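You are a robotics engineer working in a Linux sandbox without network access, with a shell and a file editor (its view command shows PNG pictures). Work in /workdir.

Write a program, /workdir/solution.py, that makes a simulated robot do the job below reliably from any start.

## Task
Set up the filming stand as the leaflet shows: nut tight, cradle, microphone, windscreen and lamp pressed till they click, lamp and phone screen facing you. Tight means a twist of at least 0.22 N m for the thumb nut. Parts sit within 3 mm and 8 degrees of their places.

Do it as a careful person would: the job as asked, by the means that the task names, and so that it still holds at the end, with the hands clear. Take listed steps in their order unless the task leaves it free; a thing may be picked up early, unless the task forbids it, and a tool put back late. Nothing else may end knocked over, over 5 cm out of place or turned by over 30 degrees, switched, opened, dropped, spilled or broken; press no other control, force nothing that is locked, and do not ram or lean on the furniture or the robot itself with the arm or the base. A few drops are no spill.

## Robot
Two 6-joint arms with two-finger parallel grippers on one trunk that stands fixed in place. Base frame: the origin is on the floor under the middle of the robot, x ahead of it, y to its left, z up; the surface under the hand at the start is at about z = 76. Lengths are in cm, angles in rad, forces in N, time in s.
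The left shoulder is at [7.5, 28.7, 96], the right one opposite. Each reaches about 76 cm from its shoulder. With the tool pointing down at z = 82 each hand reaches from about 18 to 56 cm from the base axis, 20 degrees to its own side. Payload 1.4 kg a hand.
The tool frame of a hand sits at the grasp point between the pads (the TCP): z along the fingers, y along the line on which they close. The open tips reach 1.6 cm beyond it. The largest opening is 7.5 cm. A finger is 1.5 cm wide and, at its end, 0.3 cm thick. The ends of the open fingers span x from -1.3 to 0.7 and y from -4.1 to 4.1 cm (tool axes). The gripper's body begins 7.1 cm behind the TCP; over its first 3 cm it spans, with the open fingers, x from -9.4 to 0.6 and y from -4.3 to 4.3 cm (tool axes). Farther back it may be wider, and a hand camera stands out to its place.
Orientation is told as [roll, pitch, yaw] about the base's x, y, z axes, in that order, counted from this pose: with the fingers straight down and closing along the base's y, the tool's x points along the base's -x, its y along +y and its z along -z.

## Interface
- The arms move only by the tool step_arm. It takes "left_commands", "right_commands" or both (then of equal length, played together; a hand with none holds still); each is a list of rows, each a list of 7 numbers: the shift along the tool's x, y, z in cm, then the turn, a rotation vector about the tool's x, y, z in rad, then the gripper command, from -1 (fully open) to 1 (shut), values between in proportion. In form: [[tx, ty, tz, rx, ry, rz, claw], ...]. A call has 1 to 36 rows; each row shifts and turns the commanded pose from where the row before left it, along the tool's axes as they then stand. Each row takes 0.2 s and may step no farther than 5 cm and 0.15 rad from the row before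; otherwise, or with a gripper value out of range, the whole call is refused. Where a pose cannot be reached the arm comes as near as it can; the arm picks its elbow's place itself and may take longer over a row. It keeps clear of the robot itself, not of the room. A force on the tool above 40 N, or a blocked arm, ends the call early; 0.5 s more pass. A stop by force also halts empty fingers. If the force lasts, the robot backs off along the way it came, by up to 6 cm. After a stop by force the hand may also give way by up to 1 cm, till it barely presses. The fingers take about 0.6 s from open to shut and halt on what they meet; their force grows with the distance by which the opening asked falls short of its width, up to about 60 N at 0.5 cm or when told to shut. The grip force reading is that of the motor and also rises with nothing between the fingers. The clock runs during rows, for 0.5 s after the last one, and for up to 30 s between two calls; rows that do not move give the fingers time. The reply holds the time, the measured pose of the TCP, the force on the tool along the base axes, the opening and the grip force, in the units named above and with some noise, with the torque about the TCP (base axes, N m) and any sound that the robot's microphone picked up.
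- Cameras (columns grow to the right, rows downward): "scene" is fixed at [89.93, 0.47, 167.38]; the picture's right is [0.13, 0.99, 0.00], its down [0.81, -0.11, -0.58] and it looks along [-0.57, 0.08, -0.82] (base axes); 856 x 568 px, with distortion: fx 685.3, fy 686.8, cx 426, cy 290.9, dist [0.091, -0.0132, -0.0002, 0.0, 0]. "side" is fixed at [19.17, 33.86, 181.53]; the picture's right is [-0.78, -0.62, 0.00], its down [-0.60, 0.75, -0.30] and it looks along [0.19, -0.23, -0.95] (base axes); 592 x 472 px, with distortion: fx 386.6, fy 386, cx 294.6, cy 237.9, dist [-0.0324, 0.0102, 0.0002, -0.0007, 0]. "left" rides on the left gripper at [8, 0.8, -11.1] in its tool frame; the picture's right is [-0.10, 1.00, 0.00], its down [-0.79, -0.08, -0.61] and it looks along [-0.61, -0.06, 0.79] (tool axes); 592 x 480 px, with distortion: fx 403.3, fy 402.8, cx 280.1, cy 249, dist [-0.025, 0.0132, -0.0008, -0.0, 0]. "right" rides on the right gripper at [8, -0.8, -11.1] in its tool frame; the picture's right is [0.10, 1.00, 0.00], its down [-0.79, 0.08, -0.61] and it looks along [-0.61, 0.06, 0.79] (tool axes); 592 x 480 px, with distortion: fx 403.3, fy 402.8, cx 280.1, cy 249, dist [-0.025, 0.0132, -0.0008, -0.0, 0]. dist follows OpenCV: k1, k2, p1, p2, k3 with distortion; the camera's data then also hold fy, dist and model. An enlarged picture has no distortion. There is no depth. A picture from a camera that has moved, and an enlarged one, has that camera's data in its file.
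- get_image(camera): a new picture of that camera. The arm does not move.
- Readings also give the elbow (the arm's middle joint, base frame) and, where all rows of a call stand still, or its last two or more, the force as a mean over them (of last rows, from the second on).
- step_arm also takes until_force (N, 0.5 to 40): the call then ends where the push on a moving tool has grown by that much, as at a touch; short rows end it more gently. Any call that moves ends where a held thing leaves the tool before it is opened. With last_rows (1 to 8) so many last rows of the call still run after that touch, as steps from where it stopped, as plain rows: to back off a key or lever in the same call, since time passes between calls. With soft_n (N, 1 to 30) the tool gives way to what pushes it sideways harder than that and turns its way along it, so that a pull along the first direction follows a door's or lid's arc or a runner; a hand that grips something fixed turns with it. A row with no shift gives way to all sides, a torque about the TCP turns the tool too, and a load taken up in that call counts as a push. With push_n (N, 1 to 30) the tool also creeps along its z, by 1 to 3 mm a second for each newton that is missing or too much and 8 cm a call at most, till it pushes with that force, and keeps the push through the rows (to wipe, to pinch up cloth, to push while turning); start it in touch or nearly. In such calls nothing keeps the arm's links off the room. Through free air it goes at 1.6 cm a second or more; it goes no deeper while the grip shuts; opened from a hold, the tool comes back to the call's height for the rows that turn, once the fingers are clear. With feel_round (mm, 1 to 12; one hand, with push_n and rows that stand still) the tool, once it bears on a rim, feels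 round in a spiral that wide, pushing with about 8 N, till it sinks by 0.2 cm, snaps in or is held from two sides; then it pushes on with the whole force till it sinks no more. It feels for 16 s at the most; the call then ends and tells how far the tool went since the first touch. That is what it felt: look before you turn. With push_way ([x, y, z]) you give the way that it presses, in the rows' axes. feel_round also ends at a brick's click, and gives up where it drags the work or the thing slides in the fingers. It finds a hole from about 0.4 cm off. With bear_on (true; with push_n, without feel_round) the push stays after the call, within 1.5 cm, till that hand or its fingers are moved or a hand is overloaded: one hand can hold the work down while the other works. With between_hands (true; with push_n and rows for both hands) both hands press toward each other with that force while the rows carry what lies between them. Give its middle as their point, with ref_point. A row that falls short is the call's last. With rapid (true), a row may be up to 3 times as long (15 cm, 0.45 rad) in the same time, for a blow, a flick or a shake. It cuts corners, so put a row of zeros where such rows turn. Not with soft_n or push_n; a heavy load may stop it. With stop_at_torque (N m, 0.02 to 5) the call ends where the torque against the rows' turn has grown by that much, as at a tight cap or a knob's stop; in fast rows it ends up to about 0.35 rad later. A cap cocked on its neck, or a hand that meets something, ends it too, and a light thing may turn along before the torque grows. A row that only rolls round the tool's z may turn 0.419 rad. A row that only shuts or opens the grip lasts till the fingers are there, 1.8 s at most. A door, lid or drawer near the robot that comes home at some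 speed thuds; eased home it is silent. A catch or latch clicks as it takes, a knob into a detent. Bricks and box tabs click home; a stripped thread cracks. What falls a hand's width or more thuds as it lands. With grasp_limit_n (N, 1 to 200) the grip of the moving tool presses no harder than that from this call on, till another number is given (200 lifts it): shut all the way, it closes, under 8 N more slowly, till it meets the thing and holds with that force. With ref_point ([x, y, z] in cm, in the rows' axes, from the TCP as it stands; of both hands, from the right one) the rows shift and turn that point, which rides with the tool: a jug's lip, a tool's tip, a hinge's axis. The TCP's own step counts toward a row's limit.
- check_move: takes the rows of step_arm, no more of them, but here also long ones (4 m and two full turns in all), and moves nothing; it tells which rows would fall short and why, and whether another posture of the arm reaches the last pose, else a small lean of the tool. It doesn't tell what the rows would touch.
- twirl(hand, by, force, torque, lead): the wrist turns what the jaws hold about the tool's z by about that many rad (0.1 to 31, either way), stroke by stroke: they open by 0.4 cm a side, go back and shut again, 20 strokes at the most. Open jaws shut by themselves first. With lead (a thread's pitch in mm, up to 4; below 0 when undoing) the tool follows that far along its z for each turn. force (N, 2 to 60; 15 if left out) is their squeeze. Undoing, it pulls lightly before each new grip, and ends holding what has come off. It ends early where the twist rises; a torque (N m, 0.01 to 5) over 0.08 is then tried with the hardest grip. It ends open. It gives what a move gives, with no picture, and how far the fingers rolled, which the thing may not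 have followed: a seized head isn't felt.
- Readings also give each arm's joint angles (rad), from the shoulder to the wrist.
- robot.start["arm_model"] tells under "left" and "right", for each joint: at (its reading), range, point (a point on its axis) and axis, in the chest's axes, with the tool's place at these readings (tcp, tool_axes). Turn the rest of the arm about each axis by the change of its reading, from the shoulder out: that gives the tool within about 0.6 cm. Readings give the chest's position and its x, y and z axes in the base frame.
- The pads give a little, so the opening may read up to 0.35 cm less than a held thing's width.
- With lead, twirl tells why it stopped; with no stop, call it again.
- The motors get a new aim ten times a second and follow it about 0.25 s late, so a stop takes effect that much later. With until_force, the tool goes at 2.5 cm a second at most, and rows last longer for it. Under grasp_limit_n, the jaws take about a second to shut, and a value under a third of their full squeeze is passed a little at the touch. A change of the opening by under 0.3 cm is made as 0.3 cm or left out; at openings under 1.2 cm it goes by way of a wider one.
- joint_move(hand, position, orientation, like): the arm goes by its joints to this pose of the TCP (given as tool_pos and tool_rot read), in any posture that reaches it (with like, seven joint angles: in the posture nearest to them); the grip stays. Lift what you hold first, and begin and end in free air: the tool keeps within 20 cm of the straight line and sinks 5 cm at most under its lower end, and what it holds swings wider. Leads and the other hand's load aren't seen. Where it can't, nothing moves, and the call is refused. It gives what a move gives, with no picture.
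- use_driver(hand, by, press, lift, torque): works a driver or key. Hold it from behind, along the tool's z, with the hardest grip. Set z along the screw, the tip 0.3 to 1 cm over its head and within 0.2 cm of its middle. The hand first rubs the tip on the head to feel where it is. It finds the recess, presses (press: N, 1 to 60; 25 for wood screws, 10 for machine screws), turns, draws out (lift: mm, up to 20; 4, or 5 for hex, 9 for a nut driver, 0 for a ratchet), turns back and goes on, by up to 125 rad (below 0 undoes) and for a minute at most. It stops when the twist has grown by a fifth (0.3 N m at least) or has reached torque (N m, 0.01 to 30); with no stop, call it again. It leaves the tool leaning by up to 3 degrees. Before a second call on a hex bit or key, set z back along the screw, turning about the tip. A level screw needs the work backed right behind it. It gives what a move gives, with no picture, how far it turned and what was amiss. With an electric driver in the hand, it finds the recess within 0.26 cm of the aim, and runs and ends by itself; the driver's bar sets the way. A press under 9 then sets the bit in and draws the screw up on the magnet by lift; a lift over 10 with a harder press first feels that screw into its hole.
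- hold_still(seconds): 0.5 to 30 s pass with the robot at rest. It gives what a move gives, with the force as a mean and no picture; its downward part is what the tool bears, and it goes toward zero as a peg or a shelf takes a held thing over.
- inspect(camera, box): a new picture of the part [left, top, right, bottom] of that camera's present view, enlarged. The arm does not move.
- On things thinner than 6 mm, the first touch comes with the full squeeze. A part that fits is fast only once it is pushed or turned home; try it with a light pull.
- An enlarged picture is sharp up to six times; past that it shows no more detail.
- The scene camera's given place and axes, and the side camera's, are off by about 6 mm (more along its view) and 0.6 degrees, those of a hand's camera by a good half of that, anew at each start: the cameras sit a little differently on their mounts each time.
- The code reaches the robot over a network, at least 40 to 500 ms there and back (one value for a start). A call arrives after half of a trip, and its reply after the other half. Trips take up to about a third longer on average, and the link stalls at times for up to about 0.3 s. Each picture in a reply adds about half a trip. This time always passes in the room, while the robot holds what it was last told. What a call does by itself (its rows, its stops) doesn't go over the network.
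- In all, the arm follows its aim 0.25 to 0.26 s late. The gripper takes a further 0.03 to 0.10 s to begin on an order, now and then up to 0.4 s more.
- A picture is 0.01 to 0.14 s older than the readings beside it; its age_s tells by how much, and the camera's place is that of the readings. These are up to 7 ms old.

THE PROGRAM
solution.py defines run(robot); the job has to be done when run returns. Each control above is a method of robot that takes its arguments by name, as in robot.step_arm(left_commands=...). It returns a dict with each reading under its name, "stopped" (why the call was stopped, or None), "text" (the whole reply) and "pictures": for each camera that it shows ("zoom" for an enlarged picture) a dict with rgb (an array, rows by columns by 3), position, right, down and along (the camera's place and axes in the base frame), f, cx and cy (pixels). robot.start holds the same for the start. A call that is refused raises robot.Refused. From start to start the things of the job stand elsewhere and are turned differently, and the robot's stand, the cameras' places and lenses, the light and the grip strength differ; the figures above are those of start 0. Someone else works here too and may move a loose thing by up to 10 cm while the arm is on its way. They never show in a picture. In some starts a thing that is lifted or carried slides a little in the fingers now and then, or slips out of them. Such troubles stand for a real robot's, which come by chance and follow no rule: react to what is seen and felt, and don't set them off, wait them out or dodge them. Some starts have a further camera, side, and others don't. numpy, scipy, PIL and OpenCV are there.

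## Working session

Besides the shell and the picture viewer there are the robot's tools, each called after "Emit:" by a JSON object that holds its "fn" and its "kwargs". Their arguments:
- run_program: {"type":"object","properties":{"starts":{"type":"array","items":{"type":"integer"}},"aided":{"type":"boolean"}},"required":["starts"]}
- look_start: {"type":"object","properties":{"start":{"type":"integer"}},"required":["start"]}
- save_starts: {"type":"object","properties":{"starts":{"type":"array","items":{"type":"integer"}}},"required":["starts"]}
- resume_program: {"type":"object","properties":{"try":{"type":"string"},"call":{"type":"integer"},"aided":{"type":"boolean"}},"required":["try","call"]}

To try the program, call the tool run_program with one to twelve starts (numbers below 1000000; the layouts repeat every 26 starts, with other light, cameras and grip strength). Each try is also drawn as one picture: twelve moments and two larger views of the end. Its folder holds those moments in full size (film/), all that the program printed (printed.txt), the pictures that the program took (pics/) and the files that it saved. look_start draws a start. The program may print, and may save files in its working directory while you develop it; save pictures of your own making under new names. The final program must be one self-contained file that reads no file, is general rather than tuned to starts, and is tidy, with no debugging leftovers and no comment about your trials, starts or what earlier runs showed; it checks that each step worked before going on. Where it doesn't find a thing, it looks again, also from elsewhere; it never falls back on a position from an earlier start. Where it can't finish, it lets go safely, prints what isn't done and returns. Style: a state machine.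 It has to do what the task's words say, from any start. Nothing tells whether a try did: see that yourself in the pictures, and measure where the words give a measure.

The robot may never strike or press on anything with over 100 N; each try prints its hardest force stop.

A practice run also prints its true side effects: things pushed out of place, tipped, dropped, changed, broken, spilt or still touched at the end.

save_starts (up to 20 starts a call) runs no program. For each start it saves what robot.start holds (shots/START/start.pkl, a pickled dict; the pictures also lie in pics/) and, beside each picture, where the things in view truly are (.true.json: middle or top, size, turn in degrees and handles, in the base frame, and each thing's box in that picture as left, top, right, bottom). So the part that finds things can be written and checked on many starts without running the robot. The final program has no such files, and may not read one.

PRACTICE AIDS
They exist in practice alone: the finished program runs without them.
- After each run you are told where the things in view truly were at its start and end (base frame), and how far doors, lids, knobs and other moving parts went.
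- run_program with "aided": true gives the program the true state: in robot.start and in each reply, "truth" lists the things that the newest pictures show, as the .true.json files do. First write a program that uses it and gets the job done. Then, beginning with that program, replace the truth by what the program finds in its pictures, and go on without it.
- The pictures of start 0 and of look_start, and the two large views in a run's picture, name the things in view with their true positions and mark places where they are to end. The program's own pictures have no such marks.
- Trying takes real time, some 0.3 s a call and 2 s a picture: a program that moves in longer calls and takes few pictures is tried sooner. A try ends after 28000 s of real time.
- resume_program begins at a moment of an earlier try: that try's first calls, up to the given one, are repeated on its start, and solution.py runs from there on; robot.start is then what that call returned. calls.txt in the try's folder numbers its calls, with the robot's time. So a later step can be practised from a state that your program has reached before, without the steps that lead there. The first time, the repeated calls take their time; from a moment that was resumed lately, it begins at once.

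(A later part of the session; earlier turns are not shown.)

View /workdir/v/m.png

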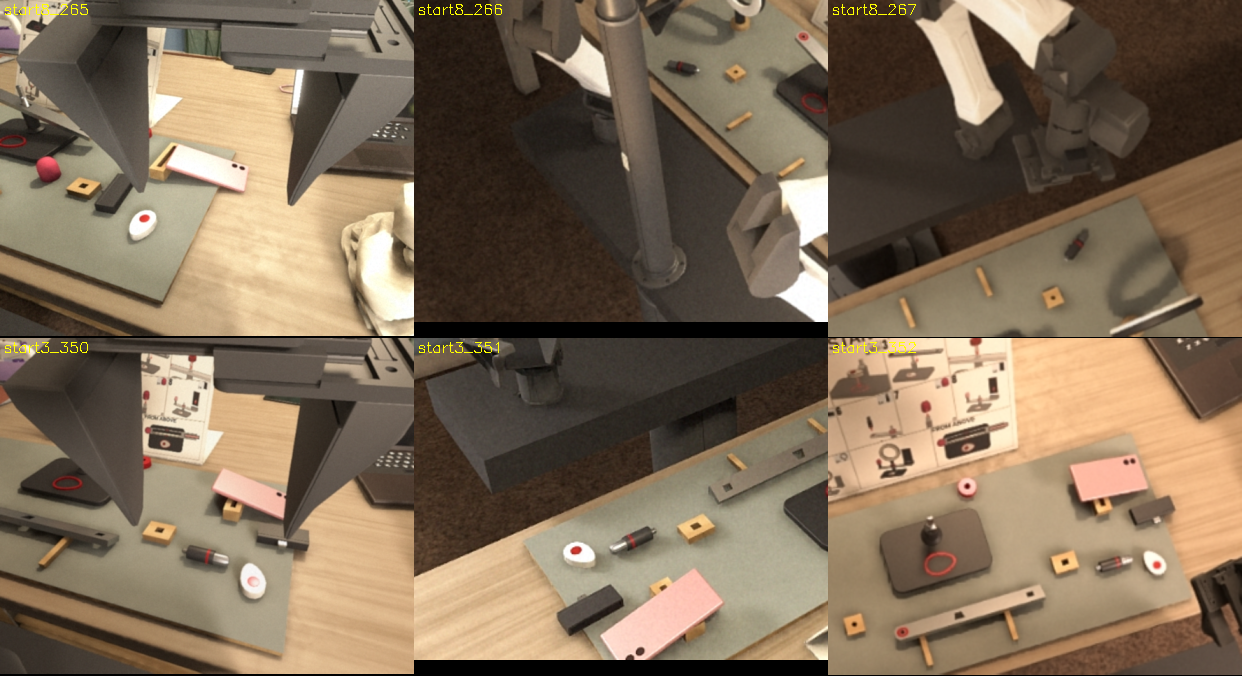

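```bash
cd /workdir && F() { sed -n '/ phone plan/,/ lamp plan/p' runs/$1/log.txt | sed -n '/SLIP/,$p' | grep -v "settle\|cost 100\| plan \|recover" | sed 's/ sd \[.*//; s/clock.*//; s/  */ /g' | cut -c1-${3:-200} | head -$2; }; F 034_start18 34; echo; F 034_start0 22; echo; F 034_start10 22
```

```text
 SLIP phone 2.988828818768328 [ 42.94 -32.07 79.7 ]
 !! SETBACK scripted slip
 213 grip right 0.0 40 -> 7.15 36.6
 route R7.2[-0.6 -0.1 7.7] [ 42.9 -32.6 90. ] h90 l31 > [ 43.1 -14. 91.9] h-0 l30 cost 3.8
 RECOVERED phone
 216 see phone 0.58 [right:0.59 scene:0.72] inhand toseat [ 6.5 4.4 49.3]mm [-0.8 -0.7 -0.6]
 route R7.2[-0.4 -0. 7.8] [ 43.9 -13.4 96.9] h0 l32 > [ 43. -32.8 84.5] h93 l32 cost 4.8
== 216 phone seat 
 223 see phone 0.47 [right:0.64 scene:0.72 left:0.48] inhand [ 0.7 -0.4 -0.1]mm [-0.1 -0.6 0.9] toseat [-13.6 -9.5 60.5]mm [-1.1 1.9 1.8]
 229 see phone 0.45 [right:0.64 scene:0.75 left:0.43] inhand [-13.7 2.4 -0.2]mm [ 0.9 10.1 -5.7] toseat [-6.4 -8.5 52.9]mm [-2.1 9. -6.3]
 238 see phone 0.52 [right:0.68 scene:0.77 left:0.44] inhand [-22. -0.6 -2.4]mm [ 0.8 16.3 6.4] toseat [-5.4 -9.3 47.9]mm [-1.5 12.6 4.7]
 247 see phone 0.37 [right:0.58 scene:0.80 side:0.45] inhand [-41.4 -0.2 -3.5]mm [-0.4 25. -1.4] toseat [-16.3 -7.9 34.6]mm [ 1.6 18.5 -6.6]
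 >> 248 stopped in row 10 (right hand): the force on the tool passed its limit at 40 N (the readings are from after the stop); the commanded pose is now the measured one
 !! SETBACK stopped in row 10 (right hand): the force on the tool passed its limit at 40 N (the readings are from after the stop); the commanded pose is now the measured one
 251 grip right 0.0 40 -> 7.12 35.8
 254 push rows 20 F [ 1.7 -1.4 -2.7] M [ 0.02 -0.02 0.03] w 7.1 off [15.6 8.6 -9. ]
 256 push rows 20 F [ 3.6 -2.3 -2.9] M [ 0.01 -0.07 0.01] w 7.1 off [17.4 3.5 3.2]
 !! SETBACK it is stuck
 259 grip right 0.0 40 -> 7.1 34.6
 262 push rows 20 F [ 3.8 -2.2 -2. ] M [-0.03 -0.11 0.03] w 7.1 off [ -2.8 -12.5 19.3]
 264 push rows 20 F [-1.6 1.3 -2.8] M [-0.01 -0.15 0.03] w 7.1 off [ -1.1 -15.6 29. ]
 !! SETBACK it is stuck
 267 grip right 0.0 40 -> 7.1 35.2
 route R7.2[-0.4 -0. 9.4] [ 48.6 -33.3 89.1] h77 l72 > [ 36.8 2.7 107.7] h62 l58 ^ L0.8[-0. 1.6 2.6] [ 31.1 5.4 104.8] h-50 l64 > [37.7 0. 95.5] h-27 l74 ^ R0.8[-0. -1.2 10.3] [40. -7.8 96.1] h59 l68 
== 267 phone hand_over 
 273 see phone 0.15 [left:0.00 right:0.00] inhand [0. 0. 0.]mm [0. 0. 0.]
 277 see phone 0.13 [left:0.00 right:0.00 scene:0.46 side:0.62] inhand [ 0. -0. 0.1]mm [ 0. 0. -0.]
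 !! SETBACK it does not show where it was
 278 grip right 0.0 40 -> 7.1 34.4
 route R7.2[-0.4 -0. 9.4] [ 37.7 2. 106.8] h57 l57 > [ 37.1 5.6 100.2] h69 l79 ^ L0.8[-0. 1.6 2.6] [31.2 9.2 99.5] h-40 l40 > [37.7 0. 95.5] h-27 l74 ^ R0.8[-0. -1.2 10.3] [40. -7.8 96.1] h59 l68 > [ 
== 278 phone hand_over 
 284 see phone 0.14 [left:0.62 right:0.19] inhand [-0. 0. 0.]mm [ 0. -0. -0.]
 287 see phone 0.17 [left:0.62 right:0.18 scene:0.41] inhand [ 0. 0. -0.]mm [ 0. -0. 0.]
 !! SETBACK it does not show where it was

 SLIP phone 2.7339454719123237 [ 50.35 -21.76 79.71]
 !! SETBACK scripted slip
 280 grip right 0.0 40 -> 7.1 35.2
 route R7.2[-0.6 -0. 7.7] [ 50.6 -22.2 90.5] h88 l50 > [50.2 -3.7 91.8] h-0 l49 cost 3.8
 RECOVERED phone
 >> 281 stopped in row 12 (right hand): the held thing left the tool; the commanded pose is now the measured one
 284 grip right 0.0 40 -> 0.0 27.8
 285 push rows 3 F [ 1.2 -0.1 0.5] M [ 0.05 0.04 -0.01] w 0.0 off [ -15.8 -157. -7.6]
== 285 phone search 
 closer phone [(0.55, [50.0, -22.0, 84.0]), (0.15, [38.0, 9.0, 77.0]), (0.12, [51.0, -17.0, 90.0]), (0.11, [33.0, -0.0, 77.0])] -> 0.54
 find pho 0.54 [ 50.4 -22.3 84. ] up[-0. 0. 1.]
 route R7.2[-0.6 0. 7.6] [ 50.4 -22.9 84.2] h90 l50 > [50.2 -3.7 91.6] h-0 l50 cost 4.7
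== 296 phone pick 
 300 see phone 0.64 [right:0.59 scene:0.69] togrip [ -8.6 3.7 -64.5]mm [-0.9 0.4 1.1]
 303 see phone 0.89 [right:0.64] togrip [ 2.1 -4. -30.9]mm [-1. -0.3 -1.4]
 308 see phone 0.79 [right:0.67] togrip [ 0.9 1.1 -0.4]mm [-0.1 1. 0.2]
 312 grip right 0.0 40 -> 7.1 36.1
 313 push rows 3 F [ 1.5 -0.6 -0.5] M [-0.01 -0.02 0. ] w 7.1 off [ -2.6 -181.6 -72.4]
 316 see phone 0.83 [right:0.53 side:0.60] inhand 
 route R7.2[-0.4 0. 8. ] [ 50.6 -22.7 89.7] h88 l49 > [50.4 -3.6 92.1] h-2 l48 cost 3.8
 RECOVERED phone
 319 see phone 0.71 [right:0.00 scene:0.71] inhand [-2.1 0.4 1.3]mm [-0. 0.7 0.1] toseat [-6.6 1.3 53.6]mm [-0.4 2. 1.3]

 SLIP phone 2.1075353977643667 [ 60.51 -31.9 78.79]
 !! SETBACK scripted slip
 368 grip right 0.0 40 -> 0.74 47.8
 route R0.8[-0.2 -1.3 10.3] [ 62.2 -32.1 92.2] h-1 l32 > [ 45.6 4.1 106.2] h97 l61 ^ L7.2[-1.5 0. 7. ] [ 43.3 7. 107.3] h0 l100 > [ 59.2 -13.5 91.1] h0 l102 cost 19.2
== 368 phone hand_over 
 >> 369 stopped in row 13 (right hand): the held thing left the tool; the commanded pose is now the measured one
 !! SETBACK stopped in row 13 (right hand): the held thing left the tool; the commanded pose is now the measured one
 372 grip right 0.0 40 -> 0.0 44.6
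 373 push rows 3 F [1.2 0.7 0.3] M [-0.02 0.01 -0.02] w 0.0 off [-60.9 115.7 74.3]
== 373 phone search 
 closer phone [(0.49, [60.0, -32.0, 84.0]), (0.24, [58.0, -4.0, 78.0]), (0.2, [60.0, -6.0, 78.0]), (0.17, [59.0, -6.0, 78.0])] -> 0.52
 find pho 0.52 [ 60.4 -32.1 83.7] up[-0. 0. 1.]
 route R0.8[-0. 0.4 12.4] [ 60.1 -32. 88.7] h-1 l30 > [ 45.9 2.1 107.9] h96 l61 ^ L7.2[-1.5 0. 7. ] [ 43.3 7. 107.3] h0 l100 > [ 59.2 -13.5 91.1] h0 l102 cost 17.6
== 384 phone pick 
 388 see phone 0.54 [right:0.56 scene:0.57] togrip [ -4.6 2.2 -103. ]mm [-0.6 1.2 -0.6]
 390 see phone 0.54 [right:0.48] togrip [ -1.9 1.2 -63. ]mm [-0.4 0.1 -0. ]
 393 see phone 0.72 [right:0.43] togrip [ 3.9 -0. 3. ]mm [ 0.4 -0.2 0.3]
 397 grip right 0.0 40 -> 0.8 41.0
 398 push rows 3 F [3.7 0.4 0.4] M [0.02 0.05 0.09] w 0.8 off [ -3.9 -184.4 -76.9]
 401 see phone 0.69 [right:0.34 scene:0.55] inhand 
 route R0.8[-0.1 0.5 12. ] [ 60. -32. 93.3] h-1 l30 > [ 45.8 2.3 107.9] h96 l61 ^ L7.2[-1.5 0. 7. ] [ 43.3 7. 107.3] h0 l100 > [ 59.2 -13.5 91. ] h0 l102 cost 16.8
== 401 phone hand_over 
```

```bash
cd /workdir && ls && wc -l src/*.py && cat build.sh mk.sh lg.sh
```

```text
__pycache__
armdata.pkl
build.sh
cad.json
cad0.py
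cadfit.py
camfix.pkl
clicks.py
dev.py
ed.py
exp.py
finger.npy
lagfit.py
lags.py
lg.sh
mk.sh
mont.py
off.py
old
par.sh
pic.py
pics
refit.py
runs
shots
solution.py
src
src_bak5
src_bak6
src_bak7
src_bak8
start0
t1.py
t10.py
t11.py
t12.py
t13.py
t14.py
t15.py
t16.py
t17.py
t18.py
t19.py
t2.py
t20.py
t21.py
t22.py
t23.py
t24.py
t3.py
t4.py
t5.py
t6.py
t7.py
t8.py
t9.py
tools.py
v
   187 src/arm.py
   108 src/belief.py
   109 src/grasp.py
    46 src/hand.py
    21 src/head.py
   500 src/job.py
   145 src/kin.py
    85 src/parts.py
   283 src/plan.py
   148 src/shape.py
   253 src/vision.py
   320 src/world.py
  2205 total
#!/bin/bash
# build.sh [extra files] -> solution.py
cd /workdir; F=""; for f in head kin shape parts hand grasp belief vision arm world plan job; do [ -f src/$f.py ] && F="$F src/$f.py"; done; cat $F "$@" > solution.py; python3 -m py_compile solution.py
#!/bin/bash
# mk.sh "python cfg statements" [extra files]
cd /workdir; echo "$1" > v/cfg.py; shift; ./build.sh dev.py v/cfg.py "$@"
#!/bin/bash
# lg.sh run [from] [to] : compact log
f=$(ls -d /workdir/runs/$1*/ | head -1)log.txt
sed 's/ sd \[.*//; s/\[\([a-z]*:[0-9.]* *\)*\] //; s/  */ /g; s/\[ /[/g' $f | sed -n "${2:-1},${3:-999}p" | cut -c1-${W:-200}
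```

```bash
cd /workdir && cat src/job.py
```

```text
# ---------------------------------------------------------------- the job

STILL = (0.02, 0.4)  # doubts (cm, degrees) of any part, then of a resting one and of a held one, ever wider
RESTING = [([0.25, 0.25, 0.04], [1, 1, 4]), ([0.9, 0.9, 0.2], [6, 6, 14]), (0.6, [20, 20, 10])]
HELD = [(0.12, 2.5), (0.45, 10), (0.8, [10, 30, 10])]
PITCH, TIGHT = 0.175, 0.38  # the nut's thread, and the twist (N m, with the wrist's friction) at which it is left
LOOKOUTS = [(20, 36, 101, -12, 15), (26, 12, 99, -15, 5), (30, 42, 101, 5, 5)]  # place, heading and lean of the left hand


def wiggle(width=0.35):
    """Small shifts and turns that wind out from a pose and back."""
    phase = np.linspace(0, math.pi, 1 + int(58 * width))[1:]
    swell, angle = np.sin(phase), 14.3 * width * phase
    return pose(width * np.c_[swell * np.cos(angle), swell * np.sin(angle), 0 * swell]) @ turn(Z, 2.5 * swell * np.sin(1.4 * angle))


def aside(step):
    """The step that puts a part out of the way instead: into its holder, or else on a free place of the board."""
    return step._replace(on='board', seat=HOLDERS.get(step.part), turns=1, entry=step.lift - 1.0, snug=0.0, fasten=None)


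class Job:
    """The state machine: each state does its work, checks it and returns the next state."""

    def __init__(self, robot):
        self.world = World(robot)
        self.todo, self.abandoned, self.grasps, self.checks, self.fresh_starts = list(STEPS), [], {}, 0, 4
        self.shaded = []  # the steps whose parts have to make way before the bar goes on
        self.fastened, self.shunned = set(), {step.part: [] for step in STEPS}
        self.begin_step()

    def run(self, state):
        while state:
            try:
                state = state()
            except (Setback, self.world.robot.Refused) as trouble:
                print(f'{self.step.part if self.todo else "at the end"}: {trouble}')
                self.setbacks += 1
                state = self.recover if self.setbacks < 12 and self.todo else self.finish if self.setbacks < 15 else None
        left = [step.part for step in self.todo + self.abandoned if step.on != 'board']
        print('Not done: ' + ', '.join(left) if left else 'The stand is set up.')

    def begin_step(self):
        self.move, self.picked_at, self.setbacks, self.plans = None, [], 0, 0
        for arm in self.world.arms.values():
            arm.clicked = False

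    def next_step(self):
        self.todo.pop(0)
        self.begin_step()
        return self.plan if self.todo else self.finish if self.abandoned else self.check

    @property
    def step(self):
        return self.todo[0]

    @property
    def thing(self):
        return self.world.things[self.step.part]

    def bearer(self, step):
        return self.world.things.get(step.on, self.world.board)

    def seats(self, step):
        """The poses in which a part is home, its face toward the robot."""
        if step.seat is None:
            return resting_places(self.world, self.world.things[step.part])
        seat = self.bearer(step).T @ step.seat
        return seat @ turn(Z, 180 * (seat[0, 0] < 0) + np.arange(step.turns) * 360 / step.turns)

    def above(self, height, like=None):
        """The pose this far over the seat that is turned most like the part."""
        seats = self.seats(self.step)
        return seats[angle_between(seats, self.thing.T if like is None else like).argmin()] @ pose(height * Z)

    def offset(self):
        return apply(inv(self.above(0)), self.thing.position)

    def is_in(self, height, least=0.2):
        """Whether the part stands on its seat's axis, no higher than this; the deeper the seat, the more may it seem off."""
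        step, (x, y, z) = self.step, self.offset()
        within, tilt = max(least, min((step.entry - step.snug) / 2, 0.5)), angle_between(self.above(0), self.thing.T)
        return math.hypot(x, y) < within and -0.5 < z < height + within and tilt < step.sway + 180 / step.turns * (step.turns > 2)

    def has_clicked(self):
        """Whether the part was heard to click while it was at its seat."""
        return self.step.fasten == 'press' and any(arm.clicked for arm in self.world.arms.values()) and length(self.offset()) < 3

    def is_done(self):
        """Whether the part has been left in its place; one that was fastened cannot be just a little off."""
        if self.world.holder(self.thing) or self.step.seat is None:
            return False
        return self.thing in self.fastened and length(self.offset()) < 3 if self.step.fasten else self.is_in(0.1, 0.25)

    # -------- moves that several states share

    def go(self, arm, T):
        goal = arm.joints_for(T)
        if arm.sweep(goal - arm.q) > 0.5:
            arm.travel(free_way(self.world, arm, goal))

    def park(self, arm, place=LOOKOUTS[0]):
        x, y, z, heading, lean = place
        T = tool_pose([x, y * arm.sign, z], heading * arm.sign, lean)
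        if length(arm.hand.position - T[:3, 3]) > 4:
            self.go(arm, T)

    def watch(self, arm):
        """Has the free hand look at the part's seat from the side."""
        arm.grip(OPEN)
        self.go(arm, lookout(self.world, arm, apply(self.above(self.step.entry), lathe([(1.8, -1), (1.8, 1)], 8).reshape(-1, 3))))
        self.world.look([arm.side], without=self.thing)

    def vantage(self, arm, T, load=None):
        """The pose near a given one from which the hand has the most room to come or go."""
        poses = np.array([raised(backed(T, 0 if load else back), up) for back, up in ((2, 2), (0, 3), (3, 0), (1, 1), (0, 1.5), (0, 0))])
        q = arm.joints_for(poses)
        room = clearance(arm.placed(q, arm.width), self.world.obstacles([load]), 2.0)
        return poses[np.argmax(room - np.arange(len(poses)) * 0.15 - 20 * np.maximum(0.06 - arm.chain.margin(q), 0))]

    def sight(self, arm, doubts, others=0, at_seat=False):
        """Measures the part anew, with this hand's camera and so many others."""
        world, thing = self.world, self.thing
        point, holder = thing.position if at_seat else apply(thing.T, thing.shape.middle), world.holder(thing)
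        views = world.look([arm.side] + world.watchers(thing, point, arm.side)[:others], point, 5.5, thing)
        quality, turned = world.measure(thing, views, doubts, holder.hand.T if holder else None)
        if turned:
            raise Setback('it lies the other way round')
        if quality < 0.35 and others < 3:
            self.sight(arm, doubts + (HELD if holder else RESTING)[1:], 3, at_seat)
        elif quality < 0.35 and world.shown(thing, views) > 0.3:
            if not holder:
                world.distrust(thing)
            raise Setback('it does not show where it was')

    def reach_for(self, arm, grasp):
        """Brings the open fingers round the part; tells whether it lay as it was thought to."""
        thing, doubts = self.thing, HELD if self.world.holder(self.thing) else RESTING
        planned, narrow = thing.T @ grasp.T, grasp.width + PLAY > OPEN
        within = 0.07 / np.maximum(np.abs(planned[:3, 1]), 0.35) if narrow else 0.2
        arm.grip(grasp.width + PLAY)
        self.go(arm, self.vantage(arm, backed(planned, grasp.depth)))
        self.sight(arm, doubts, 1)
        for back in (grasp.depth - 0.7, 0):
            target = thing.T @ grasp.T
            if length(target[:3, 3] - planned[:3, 3]) > 0.8 or angle_between(target, planned) > 6:
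                return False
            if narrow and not back:
                arm.settle(backed(target, grasp.depth - 1.0), within=within, degrees=2)
            arm.settle(backed(target, back), within=0.2, degrees=2, tries=2)
            if not back and length(arm.hand.position - (thing.T @ grasp.T)[:3, 3]) > 1.0:
                raise Setback('the fingers are held up')
            self.sight(arm, [STILL, doubts[0]])
        arm.settle(thing.T @ grasp.T, within=0.15, degrees=2, tries=3)
        return True

    def hold(self, arm, grasp):
        """Shuts the fingers on the part, checks that they have it and takes its weight."""
        thing, giver = self.thing, self.world.holder(self.thing)
        arm.grip(0, self.step.squeeze)
        if not max(grasp.width - 1.5, 0.3) < arm.width < grasp.width + 0.35:
            raise Setback('the fingers missed it')
        thing.put(arm.hand, thing.T).loosen(*HELD[0], arm.hand.T)
        if giver:
            giver.take_weight(0, apply(thing.T, thing.shape.middle))
        arm.take_weight(self.step.weight, apply(thing.T, thing.shape.middle))

    def draw(self, arm, least):
        """Lifts the held part clear of where it was, and wiggles it if it sticks."""
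        world, thing, start, lifts = self.world, self.thing, self.thing.T, least + np.linspace(0, 1.5, 6)
        q = arm.joints_for(raised(arm.hand.T, lifts))
        room = clearance(arm.placed(q, arm.width) + [(thing.shape, raised(start, lifts), 0.0)], world.obstacles([thing]), 1.5)
        lift = lifts[np.argmax(room + 0.02 * lifts - 20 * np.maximum(0.06 - arm.chain.margin(q), 0))]
        for force in (0, 0, 2, 4, 0):
            if force:
                self.bear(arm, -force, raised(start, thing.position[2] - start[2, 3]) @ wiggle())
            arm.follow(arm.line(raised(start, lift) @ inv(thing.value), 0.4))
            if thing.position[2] - start[2, 3] > lift - 0.9:
                return
        raise Setback('it is stuck')

    def let_go(self, arm, grasp, parent, play=PLAY):
        """Lets the part rest, opens the fingers and backs away."""
        arm.take_weight(0, apply(self.thing.T, self.thing.shape.middle))
        self.thing.put(parent, self.thing.T)
        arm.grip(grasp.width + play)
        self.back_off(arm, grasp.depth)

    def back_off(self, arm, depth):
        out = backed(arm.hand.T, depth)
        path = np.vstack([arm.line(out, 0.8), arm.joints_for(self.vantage(arm, out))])
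        arm.follow(path[np.r_[True, np.minimum.accumulate(arm.chain.margin(path[1:])) > 0.02]])

    def carry(self, arm, T):
        """Takes the held part to a pose, or to somewhat above it."""
        self.park(arm.partner)
        self.go(arm, self.vantage(arm, T @ inv(self.thing.value), self.thing))

    def steer(self, arm, T, **limits):
        """Brings the held part to a pose."""
        arm.settle(T @ inv(self.thing.value), self.thing.position, **limits)

    def bear(self, arm, force, poses):
        """Presses the held part down while it is led through these poses."""
        arm.follow(arm.joints_for(poses @ inv(self.thing.value)), arm.winding(-force * Z, self.thing.position))

    def sink(self, arm, floor, width):
        """Lowers the held part toward a height over its seat, and wiggles it where it sticks."""
        for _ in range(8):
            aim = max(self.offset()[2] - 1.5, floor - 0.2)
            arm.follow(arm.line(self.above(aim) @ inv(self.thing.value), 0.25), 0)
            stuck = self.offset()[2]
            if stuck > aim + 0.35 or aim < floor:
                for force in (2.0, 4.0):
                    if self.offset()[2] > max(floor + 0.08, stuck - 0.3):
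                        self.bear(arm, force, self.above(self.offset()[2]) @ wiggle(width))
                if self.offset()[2] > stuck - 0.3 or self.offset()[2] < floor + 0.15:
                    break
        if arm.load.any():
            self.bear(arm, 0.5, np.array([self.above(self.offset()[2])] * 2))

    def snug(self, arm, room):
        """Twists the nut with a firm grip, by so many degrees at most; tells whether it bore the twist that makes it tight."""
        arm.grip(0, 45)
        axis, gripped, twists, turned = pose(self.thing.position), arm.hand.T, [0.0], 0.0
        while len(twists) < 20 and turned > -room and np.mean(twists[-2:]) < TIGHT:
            wound = arm.winding(np.zeros(3), axis[:3, 3], -min(25 + 8 * len(twists), 52) * Z)
            arm.follow(arm.joints_for(axis @ turn(Z, turned - np.array([0.6, 1.2])) @ inv(axis) @ gripped), wound)
            turned = math.degrees(rotvec(arm.hand.T[:3, :3] @ gripped[:3, :3].T)[2])
            twists.append(arm.torque[2])
        arm.follow([arm.q], 0)
        return np.mean(twists[-2:]) >= TIGHT

    def mount(self, step, degrees):
        """Takes a part to be home, but for its play."""
        thing, seats = self.world.things[step.part], self.seats(step)
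        seat = seats[angle_between(seats, thing.T).argmin()]
        thing.put(self.bearer(step), seat).loosen(0.03, degrees, seat)

    def unsettle(self):
        """Allows for a touch having shifted whatever bears the seat."""
        for bearer in self.bearer(self.step).line()[:-1]:
            bearer.loosen([0.05, 0.05, 0], [0, 0, 0.4])

    # -------- states

    def survey(self):
        world = self.world
        pictures = world.robot.start['pictures']
        views = [View(pictures[name], world.lenses[name].camera) for name in world.fixed + list(HANDS)]
        if not world.find_board(views):
            raise Setback('the board is not in sight')
        for arm, view in zip(world.arms.values(), views[-2:]):
            world.learn(view, arm.fingers)
        for arm in world.arms.values():
            self.park(arm)
        world.find([world.things[name] for name in LOOSE])
        shadow = cKDTree(bar_shadow(world))
        gaps = {thing.name: shadow.query(apply(thing.T, thing.shape.cloud)[:, :2])[0].min() for thing in world.known()}
        self.shaded = [step for step in STEPS[2:6] if gaps.get(step.part, NEVER) < 2.5]
        return self.plan

    def plan(self):
        world, step, thing = self.world, self.step, self.thing
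        self.plans += 1
        if self.plans > 40:
            return self.finish
        if thing in world.missing:
            return self.search
        if self.is_done():
            return self.next_step()
        self.fastened.discard(thing)
        if step.fasten == 'tighten' and self.is_in(step.snug) and not world.holder(thing):
            return self.tighten
        if step is STEPS[1] and self.shaded:
            self.todo.insert(0, aside(self.shaded.pop()))
            return self.plan
        if thing.name not in self.grasps:
            self.grasps[thing.name] = usable_grasps(thing, world.arms['left'])
        seats = raised(self.seats(step), step.snug * (step.fasten == 'tighten'))
        for slack in (0, 0.3):
            grasps = [grasp._replace(slack=grasp.slack + slack) for grasp in self.grasps[thing.name]]
            self.move = Route(world, step, grasps, seats, self.shunned[step.part]).solve()
            if self.move and not world.holder(thing):
                return self.pick
            if self.move:
                return self.hand_over if self.move.aloft else self.set_down if self.move.onward or step.seat is None else self.seat
        if step.seat is None and not world.holder(thing):
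            return self.next_step()
        if not world.holder(thing):
            world.distrust(thing)
        raise Setback('no hold takes it to its place')

    def search(self):
        world, thing = self.world, self.thing
        hints = [thing.T, self.above(0), self.above(self.step.snug), *self.picked_at]
        for place in np.roll(LOOKOUTS, -len(world.distrusted[thing]), 0):
            for arm in world.arms.values():
                self.park(arm, place)
                arm.grip(OPEN)
            world.adopt(world.trials(world.board, world.known(), [world.take('scene')], [(0, 0), ([2, 2, 0], [0, 0, 3])]))
            world.find([thing], hints)
            if thing not in world.missing:
                return self.plan
        self.setbacks += 3
        raise Setback('it is not in sight')

    def pick(self):
        arm, grasp = self.move.hold
        self.park(arm.partner)
        if not self.reach_for(arm, grasp):
            self.back_off(arm, 1.0)
            return self.plan
        self.picked_at = [self.thing.T]
        self.hold(arm, grasp)
        if self.step.fasten == 'press' and self.is_in(self.step.snug):
            return self.press
        self.draw(arm, self.step.lift)
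        self.sight(arm, HELD, 1)
        return self.plan

    def hand_over(self):
        (giver, given), (taker, taken) = self.move.hold, self.move.onward.hold
        self.park(taker)
        self.go(giver, self.move.goal @ inv(self.thing.value))
        if not self.reach_for(taker, taken):
            self.back_off(taker, 1.0)
            return self.plan
        self.hold(taker, taken)
        giver.grip(given.width + PLAY)
        self.back_off(giver, given.depth)
        self.sight(taker, HELD, 1)
        return self.plan

    def set_down(self):
        (arm, grasp), goal = self.move.hold, self.move.goal
        self.carry(arm, raised(goal, 1.5))
        self.sight(arm, HELD)
        self.steer(arm, raised(goal, 0.6), within=0.2, tries=2)
        arm.follow(arm.line(raised(goal, -0.1) @ inv(self.thing.value), 0.25), 0)
        self.let_go(arm, grasp, self.world.board)
        self.world.rest(self.thing, goal)
        self.sight(arm, RESTING)
        return self.plan if self.move.onward else self.next_step()

    def seat(self):
        step, arm, height = self.step, self.move.hold.arm, self.step.entry
        self.unsettle()
        self.carry(arm, self.above(height + 1.0, self.move.goal))
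        blind = not arm.lens.shows(self.above(0)[None, :3, 3])[0]
        for attempt in range(5):
            if attempt == (0 if blind or self.setbacks else 1):
                self.watch(arm.partner)
            if not attempt:
                self.sight(arm, HELD, 1 + blind, True)
            self.steer(arm, self.above(height + 0.3), tries=3)
            self.sight(arm, [STILL, *HELD], 2, True)
            self.steer(arm, self.above(height + 0.25), tries=2)
            if length(self.offset()[:2]) < 0.4:
                self.sink(arm, step.snug, 0.35 if attempt < 3 else 0.6)
                if self.offset()[2] > step.snug + 0.2:
                    self.unsettle()
                self.sight(arm, [(0.05, 1.0), *HELD[1:]], 2, True)
            if self.is_in(step.snug) or self.has_clicked():
                return getattr(self, step.fasten or 'release')
            height = min(self.offset()[2], step.entry)
            if length(self.offset()[:2]) > 0.45:
                height = step.entry
                arm.follow(arm.line(raised(arm.hand.T, max(height + 0.7 - self.offset()[2], 0.3)), 0.4))
        raise Setback('it does not go into its place')

    def press(self):
        thing, arm, force = self.thing, self.move.hold.arm, 3
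        home, newton = arm.joints_for(raised(arm.hand.T, -self.offset()[2])), arm.winding(-Z, thing.position)
        most = min(FIRM, arm.MOST_WOUND / np.abs(newton).max())
        while not arm.clicked and force < most:
            force = min(force + 3, most)
            arm.follow([home] * 3, np.outer(force - np.arange(3)[::-1], newton))
        arm.follow([home] * 6, np.outer(np.linspace(force, 1, 7)[1:], newton))
        if not arm.clicked:
            self.sight(arm, HELD, 1, True)
            raise Setback('it did not click')
        return self.release

    def tighten(self):
        """Runs the nut down with a grip so light that the fingers slip once it bears on the bar."""
        world, nut, bar, foot = self.world, self.thing, self.world.things['bar'], self.world.things['foot']
        if world.holder(nut):
            self.let_go(*self.move.hold, foot)
        hold, angles = widest_stroke(world, nut)
        (arm, grasp), turns = hold, turn(Z, np.linspace(angles[0], angles[-1], 2 + int(np.ptp(angles) / 7)))
        self.move, middle = Move(hold, nut.T, False, None), len(turns) // 2
        stroke = lambda: pose(nut.position) @ turns @ grasp.T
        self.park(arm.partner)
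        nut.put(foot, pose(nut.position) @ turns[middle])
        if not self.reach_for(arm, grasp):
            raise Setback('it is not on its thread')
        lead = PITCH * np.ptp(angles) / 360

        def swing_back(to):
            at = max(angle_between(stroke(), arm.hand.T).argmin(), to)
            arm.follow(arm.joints_for(stroke()[to:at + 1][::-1]))

        for count in range(1, int(1.6 / lead)):
            swing_back(0)
            arm.grip(0, 9)
            arm.follow(arm.joints_for(raised(stroke(), -0.1)), 0)
            twist = arm.torque[2]
            nut.put(foot, raised(nut.T, -min(lead, max(self.offset()[2], 0))))
            arm.grip(grasp.width + 1.1)
            swing_back(middle)
            if count % 5 == 0 or self.offset()[2] < 0.12:
                bar.loosen(0.03, [3, 0.5, 1], foot.T @ STEPS[1].seat)
                self.sight(arm, [([0.03, 0.03, 0.15], 0.5)], 1)
            if self.offset()[2] < (0.15 if twist > 0.16 or count % 5 == 0 else 0.03):
                arm.settle(stroke()[middle], within=0.15, degrees=2, tries=2)
                if self.snug(arm, np.ptp(angles) / 2):
                    self.mount(STEPS[1], [0.3, 0.3, 1.5])
                    return self.release
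                arm.grip(grasp.width + 1.1)
        raise Setback('it does not run down its thread')

    def release(self):
        (arm, grasp), step = self.move.hold, self.step
        self.let_go(arm, grasp, self.bearer(step), 0.8)
        if self.has_clicked() or step.fasten == 'tighten':
            self.fastened.add(self.thing)
        self.unsettle()
        self.mount(step, [0.5, 0.5, 2] if step.fasten else [step.sway / 2, 2, 2])
        self.sight(arm, [(0.05, 0.5)] + [(0.5, 10)] * (self.thing not in self.fastened), 1, True)
        if not self.is_done():
            raise Setback('it did not stay in its place')
        return self.next_step()

    def check(self):
        """Looks the whole stand over, and takes up again any step that no longer holds."""
        world = self.world
        for arm in world.arms.values():
            self.park(arm)
        self.checks += 1
        views = world.look(world.lenses, world.things['nut'].position + 3 * Z, 19.0)
        for step in STEPS:
            thing = world.things[step.part]
            if world.measure(thing, views, [(0.05, 1.0), (0.05, 4.0)], thing.T)[0] < 0.3 < world.shown(thing, views):
                world.missing.add(thing)
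                self.todo.append(step)
        return self.plan if self.todo and self.checks < 3 else None

    def recover(self):
        """Takes stock of what the hands hold, and brings them out of tight places."""
        world, step, thing = self.world, self.step, self.thing
        holder, move = world.holder(thing), self.move
        if self.has_clicked():
            self.fastened.add(thing)
            if holder and move:
                return self.release
        self.move = None
        if holder:
            holder.grip(0, step.squeeze)
        if holder and holder.width < 0.3:
            world.missing.add(thing.put(world.board, thing.T))
            holder.take_weight(0, holder.hand.position)
        elif move:
            self.shunned[step.part].append(move)
        for arm in world.arms.values():
            if arm is world.holder(thing):
                over_seat = step.seat is not None and length(self.offset()[:2]) < 2
                if over_seat and self.offset()[2] < step.entry + 1:
                    self.draw(arm, step.entry + 1 - self.offset()[2])
            elif clearance(arm.placed(arm.q[None], arm.width), world.obstacles(), 2.5)[0] < 2.5:
                arm.grip(min(max(arm.width, move.hold.grasp.width if move else 0) + 0.8, OPEN))
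                self.back_off(arm, 3.5)
        if world.holder(thing) and self.setbacks % 4 == 3 and step.on != 'board' and self.fresh_starts:
            self.fresh_starts -= 1
            self.todo.insert(0, aside(step))
        return self.plan

    def finish(self):
        """Gives up what is left: puts away what is held, or at least lowers it, and takes the hands away."""
        world = self.world
        holder = self.todo and world.holder(self.thing)
        if holder and not self.abandoned:
            self.abandoned, self.todo = self.todo, [aside(self.step)]
            self.begin_step()
            return self.plan
        if holder:
            thing, drops = self.thing, np.arange(0, 40, 0.3)
            room = clearance([(thing.shape, raised(thing.T, -drops), 0.0)], world.obstacles([thing]), 0.3)
            with contextlib.suppress(Setback):
                holder.follow(holder.line(raised(holder.hand.T, -drops[np.argmax(room < 0.3)]), 0.5), 0)
            self.let_go(holder, Grasp(None, holder.width, 0), world.board)
        for arm in world.arms.values():
            self.park(arm)


def run(robot):
    job = Job(robot)
    job.run(job.survey)
```

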